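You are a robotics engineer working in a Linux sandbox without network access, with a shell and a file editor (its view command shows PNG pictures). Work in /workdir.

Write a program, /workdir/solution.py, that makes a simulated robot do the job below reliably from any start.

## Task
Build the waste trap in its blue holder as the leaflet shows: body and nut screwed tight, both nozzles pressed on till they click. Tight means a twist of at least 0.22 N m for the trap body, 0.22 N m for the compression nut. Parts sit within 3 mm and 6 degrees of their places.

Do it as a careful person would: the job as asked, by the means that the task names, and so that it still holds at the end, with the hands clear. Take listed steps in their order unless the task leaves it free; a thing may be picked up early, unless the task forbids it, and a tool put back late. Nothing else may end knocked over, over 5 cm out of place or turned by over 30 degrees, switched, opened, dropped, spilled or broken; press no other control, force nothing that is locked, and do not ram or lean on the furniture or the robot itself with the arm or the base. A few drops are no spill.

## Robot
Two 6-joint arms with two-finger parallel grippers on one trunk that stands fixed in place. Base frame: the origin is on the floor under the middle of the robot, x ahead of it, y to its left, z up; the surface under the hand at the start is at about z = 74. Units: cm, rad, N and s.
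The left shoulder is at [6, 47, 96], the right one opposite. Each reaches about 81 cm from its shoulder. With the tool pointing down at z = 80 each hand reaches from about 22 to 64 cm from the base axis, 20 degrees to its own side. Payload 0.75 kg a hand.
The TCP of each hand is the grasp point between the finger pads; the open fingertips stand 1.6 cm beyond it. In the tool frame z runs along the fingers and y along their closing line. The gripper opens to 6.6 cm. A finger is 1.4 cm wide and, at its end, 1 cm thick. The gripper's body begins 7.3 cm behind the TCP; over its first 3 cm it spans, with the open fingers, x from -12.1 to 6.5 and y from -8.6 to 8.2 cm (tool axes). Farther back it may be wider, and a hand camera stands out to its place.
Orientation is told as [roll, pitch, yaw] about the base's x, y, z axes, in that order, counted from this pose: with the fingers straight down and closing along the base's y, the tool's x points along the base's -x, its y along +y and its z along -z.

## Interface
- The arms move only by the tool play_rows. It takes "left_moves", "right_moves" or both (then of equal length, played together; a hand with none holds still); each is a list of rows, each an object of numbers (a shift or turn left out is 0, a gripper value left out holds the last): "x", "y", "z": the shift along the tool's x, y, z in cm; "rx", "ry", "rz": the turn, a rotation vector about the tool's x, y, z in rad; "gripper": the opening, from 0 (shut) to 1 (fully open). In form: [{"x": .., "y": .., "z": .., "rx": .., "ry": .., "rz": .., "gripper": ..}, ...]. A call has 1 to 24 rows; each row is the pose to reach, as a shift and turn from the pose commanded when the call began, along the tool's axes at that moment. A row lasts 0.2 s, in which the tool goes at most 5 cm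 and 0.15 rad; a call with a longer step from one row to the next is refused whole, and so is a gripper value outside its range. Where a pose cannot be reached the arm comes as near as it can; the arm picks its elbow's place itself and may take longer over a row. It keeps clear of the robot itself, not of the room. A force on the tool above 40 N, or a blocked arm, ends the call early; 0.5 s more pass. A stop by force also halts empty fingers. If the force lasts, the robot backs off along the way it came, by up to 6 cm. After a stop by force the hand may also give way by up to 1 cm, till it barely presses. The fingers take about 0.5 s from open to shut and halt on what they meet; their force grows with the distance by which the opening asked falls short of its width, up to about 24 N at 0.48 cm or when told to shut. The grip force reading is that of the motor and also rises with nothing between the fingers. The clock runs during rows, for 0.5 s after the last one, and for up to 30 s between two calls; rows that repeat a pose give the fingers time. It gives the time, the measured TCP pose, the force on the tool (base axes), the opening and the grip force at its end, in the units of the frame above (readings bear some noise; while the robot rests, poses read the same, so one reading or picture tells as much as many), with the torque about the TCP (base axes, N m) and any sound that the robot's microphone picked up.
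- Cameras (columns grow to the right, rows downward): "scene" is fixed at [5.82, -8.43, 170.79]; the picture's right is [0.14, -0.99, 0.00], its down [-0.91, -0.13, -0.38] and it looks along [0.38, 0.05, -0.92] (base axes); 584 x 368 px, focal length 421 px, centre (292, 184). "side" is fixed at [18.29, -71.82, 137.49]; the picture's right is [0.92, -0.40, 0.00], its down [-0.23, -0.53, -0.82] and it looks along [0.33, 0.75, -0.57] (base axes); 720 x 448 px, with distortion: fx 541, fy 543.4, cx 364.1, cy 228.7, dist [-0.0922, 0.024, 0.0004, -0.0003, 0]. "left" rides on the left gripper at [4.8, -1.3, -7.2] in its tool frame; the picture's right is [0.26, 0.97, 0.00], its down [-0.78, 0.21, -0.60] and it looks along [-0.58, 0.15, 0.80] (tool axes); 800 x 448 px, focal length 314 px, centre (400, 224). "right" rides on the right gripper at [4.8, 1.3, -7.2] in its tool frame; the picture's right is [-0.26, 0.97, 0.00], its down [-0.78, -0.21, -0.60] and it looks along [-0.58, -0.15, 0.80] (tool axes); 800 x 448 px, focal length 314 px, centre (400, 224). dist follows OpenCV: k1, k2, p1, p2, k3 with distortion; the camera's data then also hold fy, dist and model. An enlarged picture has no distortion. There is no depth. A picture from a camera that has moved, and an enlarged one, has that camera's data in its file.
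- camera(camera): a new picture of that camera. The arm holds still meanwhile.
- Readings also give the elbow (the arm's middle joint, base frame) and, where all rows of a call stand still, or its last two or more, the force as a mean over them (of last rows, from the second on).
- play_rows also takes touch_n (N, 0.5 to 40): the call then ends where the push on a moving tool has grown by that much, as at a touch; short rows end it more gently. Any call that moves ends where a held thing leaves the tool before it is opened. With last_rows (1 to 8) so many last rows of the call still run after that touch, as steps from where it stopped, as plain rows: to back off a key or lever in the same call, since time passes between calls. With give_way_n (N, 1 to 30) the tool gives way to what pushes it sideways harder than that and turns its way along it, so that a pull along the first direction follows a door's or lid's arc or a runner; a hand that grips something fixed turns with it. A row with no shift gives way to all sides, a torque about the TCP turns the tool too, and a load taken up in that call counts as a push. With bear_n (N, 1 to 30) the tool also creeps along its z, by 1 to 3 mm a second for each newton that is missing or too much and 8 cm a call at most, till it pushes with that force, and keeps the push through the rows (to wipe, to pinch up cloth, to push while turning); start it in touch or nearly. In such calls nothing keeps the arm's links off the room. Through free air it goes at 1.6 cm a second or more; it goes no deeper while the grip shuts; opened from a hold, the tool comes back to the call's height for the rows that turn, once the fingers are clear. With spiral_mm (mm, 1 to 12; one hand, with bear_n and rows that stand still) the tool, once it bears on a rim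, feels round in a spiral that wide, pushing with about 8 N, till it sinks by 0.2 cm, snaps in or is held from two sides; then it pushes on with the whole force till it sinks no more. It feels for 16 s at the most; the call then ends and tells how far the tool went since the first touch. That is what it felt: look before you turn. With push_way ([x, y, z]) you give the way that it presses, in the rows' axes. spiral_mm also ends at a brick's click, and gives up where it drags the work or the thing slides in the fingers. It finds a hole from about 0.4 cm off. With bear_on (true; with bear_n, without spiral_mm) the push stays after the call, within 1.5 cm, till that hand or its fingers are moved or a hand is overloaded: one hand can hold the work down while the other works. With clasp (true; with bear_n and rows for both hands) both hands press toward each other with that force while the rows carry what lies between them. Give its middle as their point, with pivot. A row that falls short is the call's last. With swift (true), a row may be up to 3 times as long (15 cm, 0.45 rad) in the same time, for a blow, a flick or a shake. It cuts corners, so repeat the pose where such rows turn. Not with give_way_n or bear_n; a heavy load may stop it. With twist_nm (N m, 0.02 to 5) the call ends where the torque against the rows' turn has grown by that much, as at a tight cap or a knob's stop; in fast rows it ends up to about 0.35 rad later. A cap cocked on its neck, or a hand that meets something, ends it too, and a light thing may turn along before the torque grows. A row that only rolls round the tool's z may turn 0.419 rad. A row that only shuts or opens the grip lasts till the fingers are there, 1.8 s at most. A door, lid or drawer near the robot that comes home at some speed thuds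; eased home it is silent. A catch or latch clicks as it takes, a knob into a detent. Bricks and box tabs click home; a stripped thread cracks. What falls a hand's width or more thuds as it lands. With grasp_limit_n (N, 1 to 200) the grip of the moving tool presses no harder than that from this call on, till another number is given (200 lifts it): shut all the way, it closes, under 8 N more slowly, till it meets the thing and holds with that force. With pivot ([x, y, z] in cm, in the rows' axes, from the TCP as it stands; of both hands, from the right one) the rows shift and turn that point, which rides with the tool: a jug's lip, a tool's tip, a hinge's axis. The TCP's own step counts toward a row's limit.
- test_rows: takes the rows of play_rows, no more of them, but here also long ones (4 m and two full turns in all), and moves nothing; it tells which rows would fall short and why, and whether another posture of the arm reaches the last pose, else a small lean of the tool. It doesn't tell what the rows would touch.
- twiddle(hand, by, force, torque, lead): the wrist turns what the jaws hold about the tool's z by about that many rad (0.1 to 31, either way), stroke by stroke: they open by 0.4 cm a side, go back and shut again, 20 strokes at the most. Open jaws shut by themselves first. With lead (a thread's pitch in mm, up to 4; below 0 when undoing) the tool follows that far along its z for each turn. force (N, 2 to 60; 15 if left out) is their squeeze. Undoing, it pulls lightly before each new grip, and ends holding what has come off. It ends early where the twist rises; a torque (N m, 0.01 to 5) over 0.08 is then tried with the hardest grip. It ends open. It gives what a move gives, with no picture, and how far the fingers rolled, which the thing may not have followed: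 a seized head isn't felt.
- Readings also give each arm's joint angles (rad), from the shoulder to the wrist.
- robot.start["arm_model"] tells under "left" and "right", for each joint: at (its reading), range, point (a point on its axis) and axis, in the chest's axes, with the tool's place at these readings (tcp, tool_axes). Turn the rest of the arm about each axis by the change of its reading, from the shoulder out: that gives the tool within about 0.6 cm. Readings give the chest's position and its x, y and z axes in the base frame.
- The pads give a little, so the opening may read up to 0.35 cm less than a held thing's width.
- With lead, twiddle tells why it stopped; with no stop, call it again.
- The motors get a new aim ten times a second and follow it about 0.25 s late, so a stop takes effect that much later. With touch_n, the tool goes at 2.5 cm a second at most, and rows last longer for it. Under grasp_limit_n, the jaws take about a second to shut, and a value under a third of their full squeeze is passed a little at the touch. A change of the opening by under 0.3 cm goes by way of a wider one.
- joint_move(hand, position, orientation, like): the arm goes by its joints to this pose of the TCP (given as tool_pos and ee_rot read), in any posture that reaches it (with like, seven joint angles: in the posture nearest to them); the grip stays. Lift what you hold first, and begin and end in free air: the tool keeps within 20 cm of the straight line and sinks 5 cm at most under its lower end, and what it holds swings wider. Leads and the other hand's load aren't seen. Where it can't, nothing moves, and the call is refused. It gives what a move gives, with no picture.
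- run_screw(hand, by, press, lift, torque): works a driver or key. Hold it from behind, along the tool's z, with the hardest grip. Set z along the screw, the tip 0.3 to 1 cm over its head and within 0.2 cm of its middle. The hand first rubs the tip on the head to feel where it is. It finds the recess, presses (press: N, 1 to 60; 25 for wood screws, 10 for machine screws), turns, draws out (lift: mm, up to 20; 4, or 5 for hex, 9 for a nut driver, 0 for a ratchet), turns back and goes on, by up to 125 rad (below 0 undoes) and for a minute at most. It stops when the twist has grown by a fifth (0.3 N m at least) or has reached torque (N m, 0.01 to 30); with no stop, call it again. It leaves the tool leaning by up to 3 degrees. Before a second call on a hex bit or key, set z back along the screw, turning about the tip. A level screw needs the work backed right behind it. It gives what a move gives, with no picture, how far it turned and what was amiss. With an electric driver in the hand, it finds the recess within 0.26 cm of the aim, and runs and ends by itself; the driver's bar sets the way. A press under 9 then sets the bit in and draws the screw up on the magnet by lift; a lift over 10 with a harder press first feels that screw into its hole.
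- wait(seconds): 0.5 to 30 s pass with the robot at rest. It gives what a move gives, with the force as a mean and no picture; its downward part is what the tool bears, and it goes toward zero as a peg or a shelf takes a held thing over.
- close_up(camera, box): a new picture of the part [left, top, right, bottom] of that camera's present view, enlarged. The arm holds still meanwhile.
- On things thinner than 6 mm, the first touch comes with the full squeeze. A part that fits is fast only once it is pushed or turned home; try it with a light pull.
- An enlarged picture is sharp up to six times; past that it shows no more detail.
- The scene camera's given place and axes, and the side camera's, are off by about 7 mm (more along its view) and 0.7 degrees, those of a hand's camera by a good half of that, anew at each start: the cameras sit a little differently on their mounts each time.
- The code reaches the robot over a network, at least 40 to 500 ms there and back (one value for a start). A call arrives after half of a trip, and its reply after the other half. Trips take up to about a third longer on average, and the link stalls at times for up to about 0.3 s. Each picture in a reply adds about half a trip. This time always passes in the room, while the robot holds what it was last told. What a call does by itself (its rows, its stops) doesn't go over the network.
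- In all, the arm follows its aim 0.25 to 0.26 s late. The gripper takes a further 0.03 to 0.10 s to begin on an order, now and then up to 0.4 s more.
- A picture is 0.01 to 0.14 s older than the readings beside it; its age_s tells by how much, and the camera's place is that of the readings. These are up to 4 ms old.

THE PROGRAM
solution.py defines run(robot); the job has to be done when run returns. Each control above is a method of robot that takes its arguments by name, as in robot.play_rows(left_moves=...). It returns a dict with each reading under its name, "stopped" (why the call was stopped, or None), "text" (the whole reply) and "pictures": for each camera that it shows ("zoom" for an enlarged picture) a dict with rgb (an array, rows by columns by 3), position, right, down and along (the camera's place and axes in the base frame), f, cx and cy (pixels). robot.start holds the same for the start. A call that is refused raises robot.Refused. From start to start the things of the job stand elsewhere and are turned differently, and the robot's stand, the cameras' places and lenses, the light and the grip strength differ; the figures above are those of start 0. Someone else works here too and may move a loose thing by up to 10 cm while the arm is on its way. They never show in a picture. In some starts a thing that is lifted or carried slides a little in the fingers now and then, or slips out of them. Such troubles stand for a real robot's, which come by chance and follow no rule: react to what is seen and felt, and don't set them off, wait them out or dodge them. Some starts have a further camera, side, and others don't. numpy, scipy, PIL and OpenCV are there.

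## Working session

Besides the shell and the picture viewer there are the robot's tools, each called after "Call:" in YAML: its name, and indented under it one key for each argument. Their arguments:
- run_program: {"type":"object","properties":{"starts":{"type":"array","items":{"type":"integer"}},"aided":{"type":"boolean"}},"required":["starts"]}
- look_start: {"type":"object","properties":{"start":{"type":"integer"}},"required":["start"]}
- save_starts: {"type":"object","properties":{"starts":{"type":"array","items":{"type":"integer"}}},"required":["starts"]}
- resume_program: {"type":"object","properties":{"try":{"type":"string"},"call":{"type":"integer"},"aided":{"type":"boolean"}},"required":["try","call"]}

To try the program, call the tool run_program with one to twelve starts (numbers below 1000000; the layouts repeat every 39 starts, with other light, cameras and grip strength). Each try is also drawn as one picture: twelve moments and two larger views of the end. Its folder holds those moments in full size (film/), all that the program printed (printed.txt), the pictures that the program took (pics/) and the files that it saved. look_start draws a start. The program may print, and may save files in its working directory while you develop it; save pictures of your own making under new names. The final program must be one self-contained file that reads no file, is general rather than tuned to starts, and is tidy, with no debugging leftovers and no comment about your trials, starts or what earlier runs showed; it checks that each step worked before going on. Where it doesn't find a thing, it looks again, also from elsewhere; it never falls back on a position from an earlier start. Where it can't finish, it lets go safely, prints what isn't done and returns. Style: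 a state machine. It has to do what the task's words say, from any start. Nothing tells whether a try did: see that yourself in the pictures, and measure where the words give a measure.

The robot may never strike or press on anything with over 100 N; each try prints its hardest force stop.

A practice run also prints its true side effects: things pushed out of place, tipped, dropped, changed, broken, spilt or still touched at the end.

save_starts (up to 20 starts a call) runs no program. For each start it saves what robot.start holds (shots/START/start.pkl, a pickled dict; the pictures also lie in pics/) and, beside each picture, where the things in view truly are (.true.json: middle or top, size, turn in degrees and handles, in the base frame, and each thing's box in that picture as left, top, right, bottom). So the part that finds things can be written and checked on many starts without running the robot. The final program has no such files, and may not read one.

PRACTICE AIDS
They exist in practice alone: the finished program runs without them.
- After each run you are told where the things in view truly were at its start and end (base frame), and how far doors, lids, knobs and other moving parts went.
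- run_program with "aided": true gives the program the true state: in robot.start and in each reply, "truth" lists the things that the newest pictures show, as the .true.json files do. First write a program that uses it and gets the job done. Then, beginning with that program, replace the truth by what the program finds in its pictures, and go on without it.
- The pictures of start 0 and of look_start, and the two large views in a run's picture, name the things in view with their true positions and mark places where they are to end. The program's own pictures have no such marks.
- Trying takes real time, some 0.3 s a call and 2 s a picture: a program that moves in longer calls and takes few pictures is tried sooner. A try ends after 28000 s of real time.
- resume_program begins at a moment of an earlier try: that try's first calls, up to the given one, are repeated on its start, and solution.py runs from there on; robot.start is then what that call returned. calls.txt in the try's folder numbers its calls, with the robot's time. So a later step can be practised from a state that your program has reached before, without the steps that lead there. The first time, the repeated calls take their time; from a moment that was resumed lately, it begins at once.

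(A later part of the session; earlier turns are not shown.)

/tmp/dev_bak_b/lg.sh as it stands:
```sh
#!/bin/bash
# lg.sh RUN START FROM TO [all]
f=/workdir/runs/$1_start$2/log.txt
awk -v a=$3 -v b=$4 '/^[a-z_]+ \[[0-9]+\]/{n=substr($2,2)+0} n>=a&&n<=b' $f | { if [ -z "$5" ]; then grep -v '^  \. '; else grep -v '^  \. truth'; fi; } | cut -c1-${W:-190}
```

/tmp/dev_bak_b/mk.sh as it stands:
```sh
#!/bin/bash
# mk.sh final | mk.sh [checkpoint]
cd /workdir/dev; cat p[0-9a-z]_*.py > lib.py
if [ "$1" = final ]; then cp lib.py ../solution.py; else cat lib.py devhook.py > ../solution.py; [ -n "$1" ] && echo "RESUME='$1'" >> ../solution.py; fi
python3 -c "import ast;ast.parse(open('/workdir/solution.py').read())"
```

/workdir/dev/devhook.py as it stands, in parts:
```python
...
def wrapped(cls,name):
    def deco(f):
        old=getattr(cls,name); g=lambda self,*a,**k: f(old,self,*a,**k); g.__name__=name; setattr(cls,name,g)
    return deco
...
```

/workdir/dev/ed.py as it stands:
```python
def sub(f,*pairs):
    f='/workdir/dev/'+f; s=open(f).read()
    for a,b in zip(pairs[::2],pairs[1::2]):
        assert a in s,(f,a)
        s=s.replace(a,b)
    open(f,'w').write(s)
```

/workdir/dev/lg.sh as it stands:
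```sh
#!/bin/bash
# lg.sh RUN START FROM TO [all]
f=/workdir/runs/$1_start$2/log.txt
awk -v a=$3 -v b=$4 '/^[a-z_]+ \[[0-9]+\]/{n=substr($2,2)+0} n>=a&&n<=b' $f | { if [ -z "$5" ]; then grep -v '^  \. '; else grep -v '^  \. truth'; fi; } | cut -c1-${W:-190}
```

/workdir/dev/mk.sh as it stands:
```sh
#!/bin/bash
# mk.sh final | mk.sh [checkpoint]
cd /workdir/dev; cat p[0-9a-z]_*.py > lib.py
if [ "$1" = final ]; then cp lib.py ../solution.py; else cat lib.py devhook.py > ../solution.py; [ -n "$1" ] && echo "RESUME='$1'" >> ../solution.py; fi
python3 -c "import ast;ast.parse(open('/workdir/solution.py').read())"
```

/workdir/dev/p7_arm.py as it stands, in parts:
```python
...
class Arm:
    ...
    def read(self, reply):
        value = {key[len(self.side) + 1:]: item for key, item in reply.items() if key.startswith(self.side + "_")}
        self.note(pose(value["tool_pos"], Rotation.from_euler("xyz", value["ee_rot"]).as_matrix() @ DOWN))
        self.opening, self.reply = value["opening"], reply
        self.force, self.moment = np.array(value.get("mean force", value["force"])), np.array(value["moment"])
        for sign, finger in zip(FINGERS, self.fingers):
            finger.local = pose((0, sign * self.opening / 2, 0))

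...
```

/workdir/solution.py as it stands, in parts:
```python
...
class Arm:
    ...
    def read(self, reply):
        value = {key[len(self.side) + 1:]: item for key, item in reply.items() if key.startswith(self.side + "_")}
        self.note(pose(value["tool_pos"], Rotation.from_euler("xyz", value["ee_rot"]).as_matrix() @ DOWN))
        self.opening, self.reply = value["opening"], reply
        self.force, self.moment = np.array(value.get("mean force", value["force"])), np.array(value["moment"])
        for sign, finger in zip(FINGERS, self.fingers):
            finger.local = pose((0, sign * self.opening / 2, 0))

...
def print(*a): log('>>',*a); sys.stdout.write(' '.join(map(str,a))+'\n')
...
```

```bash
cd /workdir/dev; cat p8_room.py p9_plan.py
```

```text
# ---------------------------------------------------------------- what is known of the room

PARTS = ("pipe", "body", "bottom", "nut", "nozzle", "nozzle", "catcher", "seal", "cone", "washer", "valve", "valve")
# Stretches of the table, counted from the holder, on which things are looked for.
STRETCH = {"board": ((11, -6), (23, 6)), "leaflet": ((24, -20), (40, 20))}
BENCH = ((-14, -40), (29, 40))
FOUND = 0.3


class Room:
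    """The things on the bench, as the scene camera and the hands' cameras have shown them."""

    def __init__(self, robot, arms):
        self.robot, self.arms, self.things, self.holder, self.tumbled = robot, arms, [], None, set()
        self.scene, self.gains = Frame(camera_pose(robot.start["pictures"]["scene"])), np.ones(3)

    def named(self, name):
        return [thing for thing in self.things if thing.name == name]

    def without(self, *left_out):
        return [thing for thing in self.things if thing not in left_out]

    def loose(self, name=None):
        """The things, of that name or of any, that are neither fixed nor built in."""
        return [thing for thing in self.things
                if name in (None, thing.name) and not thing.built and thing.name not in ("holder", "mat")]

    def spare(self):
        """The parts that aren't built in yet."""
        return [thing for thing in self.loose() if thing.name in PARTS]

    def obstacles(self, *left_out):
        """What a hand must keep clear of, with the work of others beside the mat and the arms' own plinth."""
        around = [Thing("neighbours", self.holder.T), Thing("plinth", np.eye(4))]
        return self.without(*left_out, *self.named("mat")) + around

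    def in_sight(self):
        """Everything that a picture may show."""
        return self.things + [finger for arm in self.arms for finger in arm.fingers]

    def stretch(self, name):
        return self.holder.T[:2, 3] + np.array(STRETCH.get(name, BENCH))

    def overview(self):
        """A sharp view of the bench from the scene camera. The first one begins with finding the holder."""
        whole = self.robot.camera(camera="scene")["pictures"]["scene"]
        if self.holder is None:
            self.gains = mat_gains(whole, self.scene, spread_points((33, -14), (55, 18), 0.7))
            merit, holder = find(View(whole, self.scene, self.gains), "holder", (20, -30), (65, 30), [])
            if merit < FOUND:
                raise Trouble("the holder doesn't show")
            self.holder, self.things = holder, [holder, Thing("mat", np.eye(4), holder)]
        view = View(whole, self.scene)
        pixels = view.project(spread_points(*self.stretch("bench"), 2.0))
        pixels, size = pixels[view.holds(pixels, 0)], view.size / 3
        low, span = pixels.min(axis=0), np.ptp(pixels, axis=0)
        corners = itertools.product(*(np.linspace(a, a + max(b - c, 0), int(b / c) + 1)
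                                      for a, b, c in zip(low, span, size)))
        boxes = [np.r_[corner, corner + size].tolist() for corner in np.minimum(list(corners), view.size - size)
                 if ((pixels > corner) & (pixels < corner + size)).all(axis=1).sum() > 8]
        tiles = [self.robot.close_up(camera="scene", box=box)["pictures"]["zoom"] for box in boxes]
        view = View(mosaic(whole, tiles), self.scene, self.gains)
        view.expose(self.things)
        return view

    def search(self, view, name, stretch=None):
        """Adds the thing of that name to the room if the view shows it."""
        stretch = self.stretch(name) if stretch is None else stretch
        merit, thing = find(view, name, *stretch, self.things, name in self.tumbled)
        if merit < 0.45 and name in ("pipe", "body", "bottom"):
            again = find(view, name, *stretch, self.without(*self.named("leaflet")), name in self.tumbled, 14)
            merit, thing = max((merit, thing), again, key=lambda result: result[0])
        if merit < (FOUND if name in PARTS else 0.15):
            return None
        self.things.append(thing)
        return thing

    def missing(self):
        wanted = ("board", "leaflet") + PARTS
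        return [name for i, name in enumerate(wanted) if len(self.named(name)) <= wanted[:i].count(name)]

    def register(self, arm, view, shown):
        """Searches for the hand's pose in a view, again and again till the things bear one out. Gives its merit."""
        room, best = self.in_sight(), (-1.0, None)
        for seed in range(6):
            arm.doubt()
            spread = arm.tool.spread
            arm.tool.spread = spread * (1 + seed) ** 1.5
            align(view, shown, room, arm.tool, seed)
            fit([view], shown, room, frames=[arm.tool])
            merit = np.mean(sorted(agreement(view, thing, room) for thing in shown)[-4:])
            best = max(best, (merit, arm.tool.T), key=lambda result: result[0])
            if merit > 0.3:
                break
        arm.tool.local, arm.tool.spread = best[1], spread
        return best[0]

    def calibrate(self, overview):
        """Ties the scene camera, both hands and all things together. The hands must face the bench."""
        shown = self.without(*self.named("mat"))
        for thing in shown:
            thing.doubt(3.0, *((0.01, 0.001) if thing.name in FURNITURE else (0.05, 0.02)), 0.1)
        self.scene.believe([0.7] * 3 + [0.012] * 3)
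        fit([overview], shown, self.things, (5, 3))
        views = [overview]
        for arm in self.arms:
            picture = self.robot.camera(camera=arm.side)["pictures"][arm.side]
            mat = carry(self.holder.T, spread_points((-11, -23), (20, 23), 0.8) - TABLE * UP)
            arm.gains = mat_gains(picture, arm.camera, mat, shown + arm.fingers)
            views.append(View(picture, arm.camera, arm.gains))
            arm.find_fingers(views[-1])
            if self.register(arm, views[-1], shown) < 0.25:
                raise Trouble(f"the {arm.side} hand's picture doesn't match the bench")
            views[-1].expose(self.in_sight())
        fit(views, shown, self.in_sight(), (6, 4, 3))
        for arm in self.arms:
            arm.learn()
        self.scene.believe(None)
        self.holder.believe(None)
        return views

    def revise(self, view):
        """Looks in a view for the loose things that it doesn't bear out, and for those that are missing."""
        for thing in self.loose():
            if not thing.parent and agreement(view, thing, self.in_sight()) < 0.15:
                self.things.remove(thing)
                if not self.search(view, thing.name):
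                    self.things.append(thing)
        for name in self.missing():
            self.search(view, name)

    def look(self, arm, *loosened):
        """Takes a picture from a hand, and fits that hand and the things in view to it.

        The loosened things keep the doubt that they were given; the others hardly move."""
        view = arm.view()
        view.expose(self.in_sight())
        eye = view.camera.T
        shown = [thing for thing in self.without(*self.named("mat"))
                 if 0 < (thing.middle - eye[:3, 3]) @ eye[:3, 2] < 45]
        for thing in self.without(*loosened):
            thing.trust()
        arm.doubt()
        if np.abs(arm.q - arm.fitted_at).max() > 0.25:
            align(view, [thing for thing in shown if thing is not arm.held], self.in_sight(), arm.tool)
        fit([view], shown, self.in_sight())
        arm.learn()
        return view

    def pin(self, view, thing):
        """Tries four times the doubt on a thing just fitted to a view, and gives the better agreement."""
        room = self.in_sight()
        near = agreement(view, thing, room), 0.05, thing.local
        thing.spread = 16 * thing.spread
        starts, results = guesses(view, [thing], room, thing), [near]
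        align(view, [thing], room, thing)
        for thing.local in [thing.local] + starts:
            fit([view], [thing], room, (6, 4, 3), [thing])
            surprise = thing.drift() @ np.linalg.solve(thing.spread, thing.drift())
            results.append((agreement(view, thing, room), -0.003 * surprise, thing.local))
        merit, _, thing.local = max(results, key=lambda result: result[0] + result[1])
        return merit


# ---------------------------------------------------------------- keeping clear, and choosing grasps

def lattice(x, y, z, gap):
    return np.array(list(itertools.product(*(np.linspace(a, b, int((b - a) / gap) + 2) for a, b in (x, y, z)))))


def finger_points():
    """Points on one finger, from its least and greatest x and y at several z."""
    known, *bounds = np.transpose([(-7.3, -3.4, 3.3, 0.7, 2.5), (-4, -2.3, 3.0, 0.5, 2.3), (-3, -1.9, 1.8, 0.4, 2.2),
                                   (0, -0.8, 1.2, 0, 1.2), (1.6, -0.7, 0.9, 0, 1.0)])
    depths = np.r_[np.arange(1.6, -1, -0.4), np.arange(-1.5, -7.4, -0.8)]
    sections = zip(depths, *(np.interp(depths, known, bound) for bound in bounds))
    return np.array([(x, y, z) for z, x0, x1, y0, y1 in sections for x in np.linspace(x0, x1, 3) for y in (y0, y1)])


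FINGER_POINTS = finger_points()
BODY_POINTS = np.vstack([lattice((-3.3, 2.6), (-8.6, 8.6), (-10.4, -7.2), 2.0),
                         lattice((-4, 3.5), (-4, 4), (-20, -10), 3.0),
                         lattice((-12.2, -3), (-2.8, 2.8), (-14, -7.3), 2.5),
                         lattice((2.5, 6.6), (-2.8, 2.8), (-11, -6.8), 2.0),
                         *(np.linspace((-3.3, y, z), (-12.2, -2.8, z), 7)[1:-1]
                           for y, z in ((-8.6, -7.3), (-8.6, -10.4), (-5.7, -7.3)))])


@functools.lru_cache(64)
def hand_points(opening):
    """Points all over the gripper in the tool frame, and the room that each needs beyond the fingertips'."""
    finger = FINGER_POINTS + [0, opening / 2, 0]
    points = np.vstack([finger, finger * [1, -1, 1], BODY_POINTS])
    return points, np.clip(-0.1 * points[:, 2], 0, 0.8)


def clearances(points, needs, things, enough):
    """How far each point keeps from the things beyond its need, up to enough."""
    least, squares = np.full(len(points), float(enough)), np.einsum("ij,ij->i", points, points)
    for thing in things:
        T = thing.T
        for piece, (middle, radius) in zip(thing.solid.pieces, thing.solid.balls):
            middle = carry(T, middle)
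            near = np.flatnonzero(squares - points @ (2 * middle) + middle @ middle < (radius + needs + enough) ** 2)
            if len(near):
                beyond = piece.distance((points[near] - T[:3, 3]) @ T[:3, :3]) - needs[near]
                least[near] = np.minimum(least[near], beyond)
    return least


def forearm(arm, q):
    return np.linspace(*arm.linkage.chain(q)[:2], 8)


def arm_clearance(arm, q, things, enough):
    """How far the whole arm and its load keep from the things and the table at joint readings q."""
    T, (points, needs) = arm.true(q), hand_points(arm.opening)
    load = carry(arm.held.local, arm.held.solid.corners) if arm.held else np.zeros((0, 3))
    points = np.vstack([carry(T, points), carry(T, load), forearm(arm, q)])
    needs = np.r_[needs, np.zeros(len(load)), np.full(8, 4.5)]
    return min(clearances(points, needs, things, enough).min(), (points[:, 2] - needs).min() - TABLE)


def climb(arm, q, things):
    """Joint readings, each with its clearance, that lead from q up and into the open in short steps."""
    steps = [(q, arm_clearance(arm, q, things, 3.0))]
    for _ in range(9):
        (q, room), T = steps[-1], arm.true(steps[-1][0])
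        inward = unit((arm.linkage.shoulder - T[:3, 3]) * [1, 1, 0])
        slants = [0 * UP, inward, 3 * inward, -inward, np.cross(UP, inward), np.cross(inward, UP)]
        options = [arm.joints(shifted(T, 3 * unit(UP + slant))) for slant in slants] + [q - 0.05 * np.eye(6)[1]]
        rated = [(via, arm_clearance(arm, via, things, 3.0)) for via in options
                 if via is not None and arm.linkage.allows(via) and np.abs(via - q).max() < 0.4]
        if not (rated := [option for option in rated if option[1] > min(room, 0.8) - 0.3]):
            break
        steps.append(max(rated, key=lambda option: option[1] + 0.15 * arm.true(option[0])[2, 3]))
    return steps


def route(arm, goal, things):
    """Joint readings that lead to goal with as much room as may be, or None: up, across, and down."""
    up, down = climb(arm, arm.q, things), climb(arm, goal, things)
    for wanted in (2.5, 1.5, 0.8):
        for i, j in sorted(itertools.product(range(len(up)), range(len(down))), key=sum):
            (a, room_a), (b, room_b) = up[i], down[j]
            between = np.linspace(a, b, int(np.abs(b - a).max() / 0.05) + 3)[1:-1]
            if min(room_a, room_b) >= wanted and all(arm_clearance(arm, q, things, 3.0) >= wanted for q in between):
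                return [q for q, _ in up[1:i + 1] + down[j::-1]]
    return None


# For each part: its width where it is gripped, how high above its foot the fingertips end, and the usual pitch.
GRIPS = {"bottom": (5.64, 2.5, 0.2), "catcher": (1.3, 3.95, 0.1), "seal": (5.76, -0.25, 0.1), "body": (4.4, 6.1, 0.0),
         "cone": (4.29, 0.28, 0.1), "nut": (5.28, 0.5, 0.0), "pipe": (4.2, 9.9, 0.0), "valve": (1.2, 1.85, 0.2),
         "nozzle": (2.08, 1.6, 0.1), "washer": (3.98, 0.55, 0.1)}
# The width and the height at which a part is gripped from the side of its foot.
FOOT_GRIPS = {"bottom": (5.64, 3.0), "catcher": (3.94, 1.0), "body": (5.8, 0.8), "cone": (4.29, 0.6),
              "nut": (5.28, 0.9), "pipe": (3.2, 2.0), "valve": (1.6, 0.7), "nozzle": (3.24, 0.6), "washer": (3.98, 0.9)}
# How far askew a part may be let go and still right itself.
ASKEW = {"bottom": 0.45, "catcher": 0.6, "seal": 0.6, "body": 0.35, "cone": 1.3, "nut": 0.7, "pipe": 0.0,
         "valve": 0.25, "nozzle": 0.45, "washer": 1.3}
ON_SIDE = 1.42
PINCH, CAMERA = np.array([0.1, 0.0, 1.0]), np.array([4.8, 0.0, -7.2])
# Scores of transfers: below AWKWARD other ways are weighed, and each detour costs DETOUR.
AWKWARD, HOPELESS, DETOUR = -1.8, -6.0, 0.7


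class Hold:
    """A grip on a part: the tool's pose in the part's frame, pitched away from the part's axis.

    The fingers stop short of the usual depth by back, and open wider than the part by play.
    At a seat it costs more if the camera can't see the part's foot, or if the hand lies flat or must press aslant."""

    def __init__(self, name, yaw, pitch, back=0.0, play=1.6):
        self.name, self.yaw, self.pitch = name, yaw, pitch
        self.width, tips, usual = GRIPS[name]
        height = tips + 0.6 * np.cos(pitch) + 0.7 * abs(np.sin(pitch))
        if abs(pitch) > 1.7:
            self.width, height = FOOT_GRIPS.get(name, (self.width, height))
        R = hand_axes(yaw, pitch)
        self.T = pose(height * UP - R @ (PINCH + back * UP), R)
        self.cost = min(abs(pitch - usual), 0.8) + back + 0.4 * (1.6 - play)
        foot = inverse(self.T)[:3, 3] - CAMERA
        self.seat_cost = (3 * max(0.2 + np.arctan2(foot[0], foot[2]), 0) + max(abs(pitch) - 0.8, 0)
                          + (name == "nozzle") * 1.5 * max(abs(pitch) - 0.25, 0))
        self.wide, self.loose = min(self.width + play, OPEN), min(self.width + 0.8, OPEN)

    def variants(self, step):
        return [Hold(self.name, self.yaw + 2 * step * i, self.pitch + step * j, back, play)
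                for i in (-1, 0, 1) for j in (-1, 0, 1) for back in (0, 0.3) for play in (1.6, 0.7)]


def sides(thing):
    """The yaws of the grips that close level on a thing as it rests."""
    up = thing.T[2, :3]
    return TURNS if up[2] > 0.8 else TURNS[::2] if up[2] < -0.8 else np.arctan2(up[1], up[0]) + np.array([0, np.pi])


def holds(thing):
    if lean(thing.T) < FALLEN:
        pitches = (-0.2, 0, 0.1, 0.2, 0.35, 0.5, 0.7, 0.9) + (-0.45, 1.05, 1.2) * int(lean(thing.T) > 0.12)
        return [Hold(thing.name, yaw, pitch) for yaw in TURNS for pitch in pitches]
    return [Hold(thing.name, yaw, sign * pitch, back) for yaw in sides(thing) for sign in (1, -1)
            for pitch in np.arange(0.05, 2.7, 0.1) if abs(pitch - lean(thing.T)) < 1.1 for back in (0, 0.35)]


def away(T):
    """The direction in which a hand leaves the pose T: between upward and backward."""
    return unit(UP - T[:3, 2])


def ease(arm, T, opening, things, rise):
    """From 0 down: how comfortably the hand comes to the pose T from where the shift rise puts it."""
    points, needs = hand_points(opening)
    points, joints = carry(T, points), []
    if T[2, 2] > -0.3 or abs(T[2, 1]) > 0.5 or (over := (points[:, 2] - needs).min() - TABLE) < -0.4:
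        return -np.inf
    for shift in (0, rise, 2.5 * UP):
        joints.append(q := arm.joints(shifted(T, shift)))
        if q is None or not arm.linkage.allows(q, 0.04) or np.abs(q - joints[0]).max() > 0.8:
            return -np.inf
    swept = np.vstack([points, points + 0.4 * rise, points + rise, forearm(arm, joints[0])])
    room = min(clearances(swept, np.r_[needs, needs, needs, np.full(8, 4.0)], things, 0.6).min(), over + 0.45)
    strain = np.mean([max(0.8 - q[2], 0) + max(0.5 - q[4], 0) + 0.03 * q[5] ** 2 + 0.1 * q[3] ** 2 for q in joints])
    shunned = sum(np.exp(-np.sum((T - failed) ** 2)) for failed in arm.shunned)
    return 2 * (room - 0.6) + 6 * min(room - 0.1, 0) + 15 * min(over + 0.02, 0) - strain - shunned


def pick_ease(arm, thing, hold, others):
    T = thing.T @ hold.T
    return ease(arm, T, hold.wide, others, 5 * away(T)) - hold.cost


def resting(name, point, R):
    """The pose of a part that rests on the table in the attitude R, with its middle over a point."""
    return dropped(name, pose(point - R @ (SHAPES[name].middle * UP), R))


def gap(thing, others):
    """How far a thing keeps from the others, up to 2 cm."""
    points = carry(thing.T, thing.solid.corners)
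    return clearances(points, np.zeros(len(points)), others, 2.0).min()


class Transfer:
    """A way to take a thing to a goal pose with one hand. As a detour, it ends on the table."""

    def __init__(self, score, thing=None, arm=None, hold=None, goal=None, detour=False):
        self.score, self.thing, self.arm, self.hold, self.goal, self.detour = score, thing, arm, hold, goal, detour
        self.ends = [thing.T @ hold.T, goal @ hold.T] if arm else []


def best_of(ways):
    return max(ways, key=lambda way: way.score, default=Transfer(-np.inf))


class Planner:
    """Finds how to take one thing somewhere, among the others."""

    def __init__(self, arms, holder, thing, others, picks=None):
        self.arms, self.holder, self.thing, self.others = arms, holder, thing, others
        self.picks = picks or self.rated((arm, hold) for hold in holds(thing) for arm in arms)
        for step in (0.065, 0.03):
            if picks is None and self.picks[0][0] < -1.0:
                finer = self.rated((arm, other) for _, arm, hold in self.picks[:6] for other in hold.variants(step))
                self.picks = sorted(self.picks + finer, key=lambda pick: -pick[0])

    def rated(self, grips):
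        """The grips as (score, arm, hold), best first."""
        picks = [(pick_ease(arm, self.thing, hold, self.others), arm, hold) for arm, hold in grips]
        return sorted(picks, key=lambda pick: -pick[0])

    def direct(self, goals, detour=False):
        """The easiest transfer to one of the (cost, pose) goals. A fallen trap bottom must be stood up first."""
        name, best, known = self.thing.name, Transfer(-np.inf), {}
        if name == "bottom" and lean(self.thing.T) > FALLEN and not detour:
            return best
        (costs, poses), rise = map(np.array, zip(*goals)), UP * (3.0 if detour else LIFT[name] + 0.5)
        for score, arm, hold in self.picks:
            scores, tools = score - costs - (0 if detour else hold.seat_cost), poses @ hold.T
            for k in np.flatnonzero((scores > max(best.score, HOPELESS)) & (np.abs(tools[:, 2, 1]) < 0.25)):
                if scores[k] > best.score:
                    if (key := (arm, (tools[k].round(2) + 0.0).tobytes())) not in known:
                        known[key] = ease(arm, tools[k], hold.loose, self.others, rise)
                    if (total := scores[k] + known[key]) <= max(best.score, HOPELESS):
                        continue
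                    if detour and gap(Thing(name, poses[k]), self.others) < 1.0:
                        costs[k] = np.inf
                    else:
                        best = Transfer(total, self.thing, arm, hold, poses[k], detour)
        return best

    def spots(self, shoulder, shunned, count):
        """A few free (cost, point) places for the thing, handy for that shoulder and far from the shunned points."""
        grid, radius, spots = spread_points((-9, -24), (12, 25), 2.0) - TABLE * UP, self.thing.solid.radius, []
        points = carry(self.holder.T, grid[grid[:, 0] > radius - 12.5])
        crowding = sum(np.maximum(17 - np.linalg.norm((points - place)[:, :2], axis=1), 0) for place in shunned)
        crowding -= clearances(points + 0.5 * UP, np.full(len(points), radius + 4), self.others, 0.0) * 2
        stretch = np.maximum(np.abs(np.linalg.norm((points - shoulder)[:, :2], axis=1) - 44) - 6, 0)
        for cost, point in sorted(zip(0.12 * crowding + 0.04 * stretch, points), key=lambda spot: spot[0]):
            if len(spots) < count and all(np.linalg.norm(point - other) > 9 for _, other in spots):
                spots.append((cost, point))
        return spots

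    def tipped(self, tilts, rest, turns, heights=(0.0,)):
        """The thing's (cost, pose) over the origin, tilted by so much on its way to the tilt rest."""
        yaws = sides(self.thing) if any(tilts) else (0.0,)
        poses = [(abs(tilt - rest), resting(self.thing.name, 0 * UP, rot_y(tilt) @ rot_z(-yaw)))
                 for tilt in set(tilts) for yaw in yaws]
        return [(cost + 0.2 * height, pose(height * UP, rot_z(turn)) @ T)
                for cost, T in poses for turn in turns for height in heights]

    def stagings(self, shoulder, *shunned):
        """Transfers to free spots, best first.

        A fallen thing is stood up or laid down head first, if need be askew so that it tips into place."""
        name, tilt, shunned = self.thing.name, lean(self.thing.T), (*shunned, self.holder.T[:3, 3])
        fallen = tilt > FALLEN or abs(self.picks[0][2].pitch) > 1.0
        askew, heights = ASKEW[name] * fallen, (0, 1.5, 3) if fallen and name in RINGS else (0,)
        options = [(self.tipped(np.linspace(0, askew, 3), 0.0, TURNS, heights), self.spots(shoulder, shunned, 5))]
        tilts = np.pi / 2 + np.linspace(0, 0.4 * (tilt > 2.0), 3)
        for arm in self.arms if fallen and name not in RINGS else ():
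            spots, back = self.spots(arm.linkage.shoulder, shunned, 2), arm.linkage.bearing(shunned[-1]) + np.pi
            options += [(self.tipped(tilts, np.pi / 2, [back + turn]), spots) for turn in (0, -0.6, 0.6)]
        ways = (self.direct([(cost + extra, shifted(T, point * [1, 1, 0])) for extra, T in goals], True)
                for goals, spots in options for cost, point in spots)
        return sorted((way for way in ways if way.arm), key=lambda way: -way.score)

    def plan(self, goals, shoulder, detours=2):
        """The first transfer on the easiest way to one of the goals, scored by the hardest on that way."""
        best = self.direct(goals)
        if best.score < AWKWARD and detours and self.picks[0][0] - DETOUR > best.score:
            ways = self.stagings(shoulder)
            for lying in (False, True):
                for way in [way for way in ways if (lean(way.goal) > ON_SIDE) == lying][:4]:
                    if min(way.score, -1.3 * lying) - DETOUR > best.score + 0.3:
                        staged = Thing(self.thing.name, settled(self.thing.name, way.goal))
                        onward = Planner(self.arms, self.holder, staged, self.others).plan(goals, shoulder, detours - 1)
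                        way.score = min(way.score, onward.score) - DETOUR
                        best = best_of([best, way])
        return best


def settled(name, T):
    """The pose in which a part comes to rest when it is let go on the table at T."""
    turn = swing(T[:3, 2], UP if lean(T) < ON_SIDE else T[:3, 2] * [1, 1, 0])
    return resting(name, carry(T, SHAPES[name].middle * UP), turn @ T[:3, :3])
```

```bash
cd /workdir/dev; bash lg.sh 034 280 101 116 all | head -70; echo ......; bash lg.sh 034 280 296 313 all | head -50
```

```text
choose [101] t=205 body
  plan left score -0.71 pitch 29 detour True from [54.46  1.33 74.58] lean 0 washer to [45.43 35.13 74.  ] lean 0 cpu 4.1
fetch [101] t=205 body
  . look 103 l [-0.02  0.01  0.07] [-0.1  0.1  0.1] 
  . pin washer 0.71
choose [103] t=216 body
  plan left score -0.10 pitch 0 detour False from [53.77 22.58 77.83] lean 0 body to [46.54 11.08 80.43] lean 0 cpu 4.3
fetch [103] t=216 body
  . look 105 l [ 0.08  0.02 -0.04] [0.1 0.1 0. ] 
  ? pin body 0.00 -> 0.28 moved [-6.05  4.71  0.12] lean 0->10
  ? sight False [([47.6, 26.2, 77.9], 0)]
  ? truly [([47.6, 26.0, 77.9], 0)]
choose [105] t=227 body
  plan left score -0.09 pitch 0 detour False from [47.65 26.19 77.94] lean 0 body to [46.54 11.08 80.43] lean 0 cpu 4.3
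fetch [105] t=227 body
  . look 107 l [-0.01 -0.01 -0.02] [-0. -0. -0.] 
  . pin body 0.53
  . look 109 l [ 0.   -0.02  0.01] [0. 0. 0.] 
  . pin body 0.55
  . grip 4.3 of 4.4 [ 0.08 -0.08 -0.05]
   ! [112] stopped in row 7 (left hand): the held thing left the tool | 
>> Setback: the body has left the fingers
recover [112] t=249 body
search [115] t=254 body
  search body: [48.68 27.37 77.91] lean 0
  ? truly [([48.7, 27.2, 77.9], 0)]
......
choose [296] t=661 pipe
  plan left score -1.83 pitch 52 detour True from [58.28 -6.19 79.67] lean 0 pipe to [41.45 31.11 74.  ] lean 0 cpu 1.2
fetch [296] t=661 pipe
  . look 299 l [ 0.09 -0.02  0.02] [ 0.1  0.2 -0.2] 
  . pin pipe 0.53
  . look 301 l [ 0.05 -0.01 -0.01] [0. 0. 0.] 
  . pin pipe 0.47
  . grip 4.09 of 4.2 [0.08 0.03 0.09]
   ! [309] stopped in row 7 (left hand): the held thing left the tool | 
>> Setback: the pipe has left the fingers
recover [309] t=692 pipe
search [312] t=697 pipe
  search pipe: [58.25 -6.08 79.75] lean 0
  ? truly [([58.2, -6.2, 79.7], 0)]
```

```bash
cd /workdir; grep -l "left the tool" runs/*/log.txt | while read f; do n=$(grep -c "left the tool" $f); h=$(grep -c "has left the fingers" $f); p=$(grep -c PROVOKED $f); [ $h -gt 0 ] && echo "$f stops=$n left=$h provoked=$p"; done; cat dev/devhook.py
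```

```text
runs/026_start117/log.txt stops=1 left=1 provoked=0
runs/034_start280/log.txt stops=2 left=3 provoked=1


# ================================================================ DEV ONLY
import pickle, time, os, sys, traceback
NAME={'trap bottom':'bottom','crumb catcher':'catcher','large seal':'seal','cone washer':'cone','inlet pipe':'pipe','check valve':'valve','inlet washer':'washer','trap body':'body','compression nut':'nut','hose nozzle':'nozzle','parts board':'board'}
np.set_printoptions(precision=2,suppress=True,linewidth=200)
JOB=[None]
class Proxy:
    def __init__(s,robot): s.robot=robot; s.n=0; s.start=robot.start; s.Refused=robot.Refused; s.truth=robot.start.get('truth'); s.t=0
    def __getstate__(s): return dict(n=s.n,start=dict(s.start,pictures={k:dict(p,rgb=np.zeros(p['rgb'].shape[:2]+(0,))) for k,p in s.start['pictures'].items()}),truth=None,t=s.t)
    def __getattr__(s,k):
        if k.startswith('__') or k=='robot': raise AttributeError(k)
        def call(**kw):
            r=getattr(s.robot,k)(**kw); s.n+=1; s.t=r.get('time',s.t)
            if r.get('truth'): s.truth=r['truth']
            if k not in('camera','close_up'):
                lines=[l for l in r['text'].split('\n') if not l.startswith(('left','right','chest','time','stopped','stops so far'))]
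                if lines or r['stopped']: log(f'   ! [{s.n}] {(r["stopped"] or "").split("; the commanded")[0]} | '+' '.join(lines)[:300])
            return r
        return call
def log(*a):
    with open('log.txt','a') as f: __builtins__['print'](*a,file=f) if isinstance(__builtins__,dict) else __builtins__.print(*a,file=f)
def print(*a): log('>>',*a); sys.stdout.write(' '.join(map(str,a))+'\n')
def draw(view,room,tag,spacing=5.0):
    im=np.clip(view.rgb[:,:,::-1],0,255).astype(np.uint8).copy()
    for t in room:
        o=Outline(view,t,room,spacing)
        for p in o.pixels:
            q=p.round().astype(int); im[q[1],q[0]]=(0,255,255) if hasattr(t,'name') else (255,0,255)
    cv2.imwrite(f'v_{tag}.jpg',im,[cv2.IMWRITE_JPEG_QUALITY,90])
def tw(x): return f'{x[:3]} {np.degrees(x[3:]).round(1)}'
def wrapped(cls,name):
    def deco(f):
        old=getattr(cls,name); g=lambda self,*a,**k: f(old,self,*a,**k); g.__name__=name; setattr(cls,name,g)
    return deco
@wrapped(Room,'look')
def _(old,self,arm,*a):
    f0,l0=arm.faults.copy(),arm.local_fault.copy(); before={t:t.local for t in self.things}
    view=old(self,arm,*a); d=twist(inverse(arm.model(arm.q,f0)@untwist(l0))@arm.tool.T)
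    draw(view,self.in_sight(),f'{self.robot.n:03d}')
    mv={t:twist(inverse(before[t])@t.local) for t in self.things}
    log(f'  . look {self.robot.n} {arm.side[0]} {tw(d)}', ' '.join(f'{t.name}{tw(m)}' for t,m in mv.items() if np.linalg.norm(m[:3])>.12 or np.linalg.norm(m[3:5])>.02))
    return view
@wrapped(Room,'pin')
def _(old,self,view,t):
    T=t.T; a=agreement(view,t,self.in_sight()); m=old(self,view,t)
    if m!=a: draw(view,self.in_sight(),f'{self.robot.n:03d}')
    log(f'  {"." if m==a and m>.3 else "?"} pin {t.name} {a:.2f}'+(f' -> {m:.2f} moved {t.T[:3,3]-T[:3,3]} lean {np.degrees(lean(T)):.0f}->{np.degrees(lean(t.T)):.0f}' if m!=a else ''))
    return m
@wrapped(Room,'search')
def _(old,self,view,name,*a):
    t=old(self,view,name,*a)
    if t is None or JOB[0].arm is not None or lean(t.T)>.2: log(f'  search {name}:',t and f'{t.middle} lean {np.degrees(lean(t.T)):.0f}')
    return t
@wrapped(Room,'revise')
def _(old,self,view):
    old(self,view); draw(view,self.things,f'{self.robot.n:03d}',4)
def where():
    j=JOB[0]; T=j.seating(j.part); a=j.arm
    return f'{T[:3,3]} lean {np.degrees(lean(T)):.1f} yaw {np.degrees(heading(j.part.T)):.0f} F {a.force.round()} op {a.opening}'
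def truth():
    j=JOB[0]
    if j.robot.truth: log('  . truth',' '.join(f"{NAME[u['name']]} {np.round(np.array(u['centre'][:2])-j.room.holder.T[:2,3],1)} {u['foot_top_z'][0]} t{u['tilt']} y{u['yaw']:.0f};" for u in j.robot.truth if u['name'] in NAME and np.linalg.norm(u['centre'][:2]-j.room.holder.T[:2,3])<6 and u['centre'][2]>76))
@wrapped(Arm,'play')
def _(old,self,path,*a,**k):
    r=old(self,path,*a,**k)
    if k.get('touching') and len(path)>1 and JOB[0].steps: log('  . touch',where())
    return r
@wrapped(Job,'grip')
def _(old,self,w):
    miss=self.arm.miss(self.part.T@self.way.hold.T,PINCH)
    try: old(self,w)
    finally: log(f'  . grip {self.arm.opening} of {w}',miss)
@wrapped(Job,'wind')
def _(old,self,angle,rate):
    q=self.arm.q[5]; r=old(self,angle,rate); log(f'  . wind {angle:.2f} got {abs(self.arm.q[5]-q):.2f} M {self.arm.torque:.2f}',where()); return r
@wrapped(Job,'tighten')
def _(old,self):
    q=self.arm.q[5]; r=old(self); log(f'  tighten {r} by {abs(self.arm.q[5]-q):.3f} M {self.arm.torque:.2f}',where()); return r
def state(name):
    @wrapped(Job,name)
    def _(old,self):
        log(f'{name} [{self.robot.n}] t={self.robot.t:.0f}', self.step.name if self.steps else '')
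        if name in('choose','screw') and self.setbacks==0: save(self,name)
        t0=time.process_time(); step=self.steps and self.step; r=old(self)
        if name=='choose' and r==self.fetch:
            w=self.way; log(f'  plan {w.arm.side} score {w.score:.2f} pitch {np.degrees(w.hold.pitch):.0f} detour {w.detour} from {w.thing.middle} lean {np.degrees(lean(w.thing.T)):.0f} {w.thing.name} to {w.goal[:3,3]} lean {np.degrees(lean(w.goal)):.0f} cpu {time.process_time()-t0:.1f}')
        if name=='check':
            T=self.part.local; log(f'  seated {r==self.advance} {step.name} {T[:3,3]-[step.aside,0,0]} lean {np.degrees(lean(T)):.1f} yaw {np.degrees(heading(self.part.T)):.0f} (seat {step.seat})'); truth()
        if name in('hover','stuck'): log('  . after',where())
        return r
for _n in 'survey search choose fetch set_down hover insert stuck press release check screw recover finish'.split(): state(_n)
DROP=[]; STOP=None; ARMED=[False]; DICE=[None]
@wrapped(Job,'travel')
def _(old,self,arm,T=None):
    ARMED[0]=bool(arm.held and arm.held.name in DROP and T is not None)
    try: old(self,arm,T)
    finally: ARMED[0]=False
@wrapped(Arm,'command')
def _(old,self,commands,opening=None,**o):
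    if not(ARMED[0] and self.held): return old(self,commands,opening,**o)
    ARMED[0]=False; DROP.remove(self.held.name); k=min(int(DICE[0].uniform(.15,.75)*len(commands))+1,20); part=commands[:k+3]
    origin=inverse(self.linkage.tool(self.q+self.lead))
    rows=[dict(zip(("x","y","z","rx","ry","rz"),twist(origin@self.linkage.tool(q)).tolist())) for q in part]
    rows[k-1]['gripper']=min((self.held_width+1.2)/OPEN,1)
    self.read(self.robot.play_rows(**{self.side+'_moves':rows})); log('>> PROVOKED drop of',self.held.name,'at',(self.held.middle-JOB[0].room.holder.T[:3,3]).round(1))
    self.stay(0.0); self.opening=0; raise Trouble('provoked')
@wrapped(Job,'advance')
def _(old,self):
    r=old(self); return self.finish if STOP and not any(s.name==STOP for s in self.steps) else r
def truly(name):
    log('  ? truly',[(np.round(u['centre'],1).tolist(),u['tilt']) for u in JOB[0].robot.truth or () if NAME.get(u['name'])==name])
@wrapped(Room,'revise')
def _(old,self,view):
    old(self,view)
    if JOB[0].arm is not None and JOB[0].steps: truly(JOB[0].step.name)
@wrapped(Job,'sight')
def _(old,self,*a):
    p=self.part; sure=p.sure; r=old(self,*a)
    if not r or (not sure and (p.name in self.room.tumbled or lean(p.T)>.6)):
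        log('  ? sight',r,[(t.middle.round(1).tolist(),round(np.degrees(lean(t.T)))) for t in self.room.loose(p.name)]); truly(p.name)
    return r
class Saver(pickle.Pickler):
    def persistent_id(s,o):
        if isinstance(o,type) and globals().get(o.__name__) is o and o.__module__==__name__: return ('g',o.__name__)
        if isinstance(o,Solid):
            for k,v in list(SHAPES.items())+list(FINGERS.items()):
                if v is o: return ('s',k)
        if isinstance(o,Step):
            for k,v in enumerate(STEPS):
                if v is o: return ('t',k)
        if isinstance(o,View): return ('n',0)
class Loader(pickle.Unpickler):
    def persistent_load(s,p): return {'g':lambda k:globals()[k],'s':lambda k:{**SHAPES,**FINGERS}[k],'t':lambda k:STEPS[k],'n':lambda k:None}[p[0]](p[1])
def save(job,tag):
    for a in job.arms: a.reply={k:v for k,v in a.reply.items() if k!='pictures'}
    with open(f'ck_{job.robot.n:03d}_{tag}.pkl','wb') as f: Saver(f).dump(job)
def compare(job):
    for u in job.robot.truth or ():
        if u['name'] in NAME:
            ts=job.room.named(NAME[u['name']])
            if not ts: log('  MISSING',u['name'],u['centre']); continue
            t=min(ts,key=lambda t:np.linalg.norm(t.middle-u['centre'])); e=t.middle-u['centre']; dl=np.degrees(lean(t.T))-u['tilt']
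            log('  '+('BAD' if np.linalg.norm(e)>1.0 or abs(dl)>20 else '.'),t.name,e.round(1),f'lean {np.degrees(lean(t.T)):.0f} true {u["tilt"]}')
def surveyed(robot):
    job=JOB[0]=Job(Proxy(robot)); job.robot.truth=None; seen={}
    old=job.room.calibrate
    def cal(view):
        views=old(view); [draw(v,job.room.in_sight(),f'cal{i}') for i,v in enumerate(views)]; return views
    job.room.calibrate=cal
    job.survey(); del job.room.calibrate; job.robot.truth=robot.camera(camera='scene').get('truth'); compare(job); log('missing',job.room.missing()); save(job,'choose')
def run(robot):
    try:
        if RESUME=='survey': return surveyed(robot)
        if RESUME:
            job=Loader(open(RESUME,'rb')).load(); job.robot.robot=robot; job.robot.Refused=robot.Refused; first=RESUME.rsplit('_',1)[1][:-4]
        else: job,first=Job(Proxy(robot)),'survey'
        DICE[0]=np.random.default_rng(int(1e4*np.abs(job.robot.start['left_force']).sum()+1e3*np.abs(job.robot.start['pictures']['scene']['position']).sum()))
        if CHOICE: DROP.extend(DICE[0].choice(CHOICE[1],CHOICE[0],replace=False).tolist()); log('drops',DROP)
        JOB[0]=job; job.run(getattr(job,first))
    except Exception: log(traceback.format_exc())
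RESUME=None; CHOICE=None
```

```bash
cd /workdir/dev; bash mk.sh final; mkdir -p bak/g; cp p[0-9a-z]_*.py bak/g/; cd ..; awk 'length>120' solution.py | wc -l; wc -l solution.py; python3 - <<'E'
import ast,re,collections
src=open('/workdir/solution.py').read(); t=ast.parse(src)
names=collections.Counter(re.findall(r'[A-Za-z_][A-Za-z_0-9]*',src))
for n in ast.walk(t):
    if isinstance(n,(ast.FunctionDef,ast.ClassDef)) and names[n.name]<2: print('unused def',n.name)
    if isinstance(n,ast.Name) and isinstance(n.ctx,ast.Store) and names[n.id]<2: print('unused name',n.id,n.lineno)
    if isinstance(n,ast.Attribute) and isinstance(n.ctx,ast.Store) and names[n.attr]<2: print('unused attr',n.attr,n.lineno)
for f in ast.walk(t):
    if isinstance(f,ast.FunctionDef):
        st={n.id for n in ast.walk(f) if isinstance(n,ast.Name) and isinstance(n.ctx,ast.Store)}|{a.arg for a in f.args.args}
        ld={n.id for n in ast.walk(f) if isinstance(n,ast.Name) and isinstance(n.ctx,ast.Load)}
        for x in st-ld-{'_','self'}: print('unused local',f.name,x)
E
grep -n "\.force\b\|truth\|open(" solution.py; grep -n "#" solution.py | grep -v -- "-----" | head -40
```

```text
0
2113 solution.py
unused def __len__
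unused local edges eye
1000:        self.force, self.moment = np.array(value.get("mean force", value["force"])), np.array(value["moment"])
296:# For each paint: the range of its log brightness, its two tints, and how far these scatter.
583:# How high above its rest each part comes in from the side.
670:# The turn after which a thing looks the same again; round things have none.
952:# Half the dead band that friction gives each joint: the command must lead the joint by this much.
954:# How far the readings may be off: the six joints, the shoulder's place, and the hand on the wrist.
1157:# Stretches of the table, counted from the holder, on which things are looked for.
1405:# For each part: its width where it is gripped, how high above its foot the fingertips end, and the usual pitch.
1409:# The width and the height at which a part is gripped from the side of its foot.
1412:# How far askew a part may be let go and still right itself.
1417:# Scores of transfers: below AWKWARD other ways are weighed, and each detour costs DETOUR.
```

```bash
cd /workdir/dev; python3 - <<'E'
from ed import sub
sub('p7_arm.py','''        self.opening, self.reply = value["opening"], reply
        self.force, self.moment = np.array(value.get("mean force", value["force"])), np.array(value["moment"])
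''','''        self.opening, self.moment, self.reply = value["opening"], np.array(value["moment"]), reply
''')
sub('devhook.py','''@wrapped(Room,'look')''','''@wrapped(Arm,'read')
def _(old,self,reply):
    old(self,reply); self.force=np.array(reply.get(self.side+'_mean force',reply[self.side+'_force']))
@wrapped(Room,'look')''')
E
grep -n "force" smoke.py dry.py | head; bash mk.sh final; cp p[0-9a-z]_*.py bak/g/; md5sum ../solution.py
```

```text
smoke.py:31:        return {k+'_tool_pos':T[:3,3],k+'_ee_rot':Rotation.from_matrix(T[:3,:3]@DOWN).as_euler('xyz'),k+'_opening':s.op[k],k+'_force':[0,0,0],k+'_moment':[0,0,M],'stopped':stopped,'text':text}
7260d9f5b746e5cec2336ee50a316bd3  ../solution.py
```

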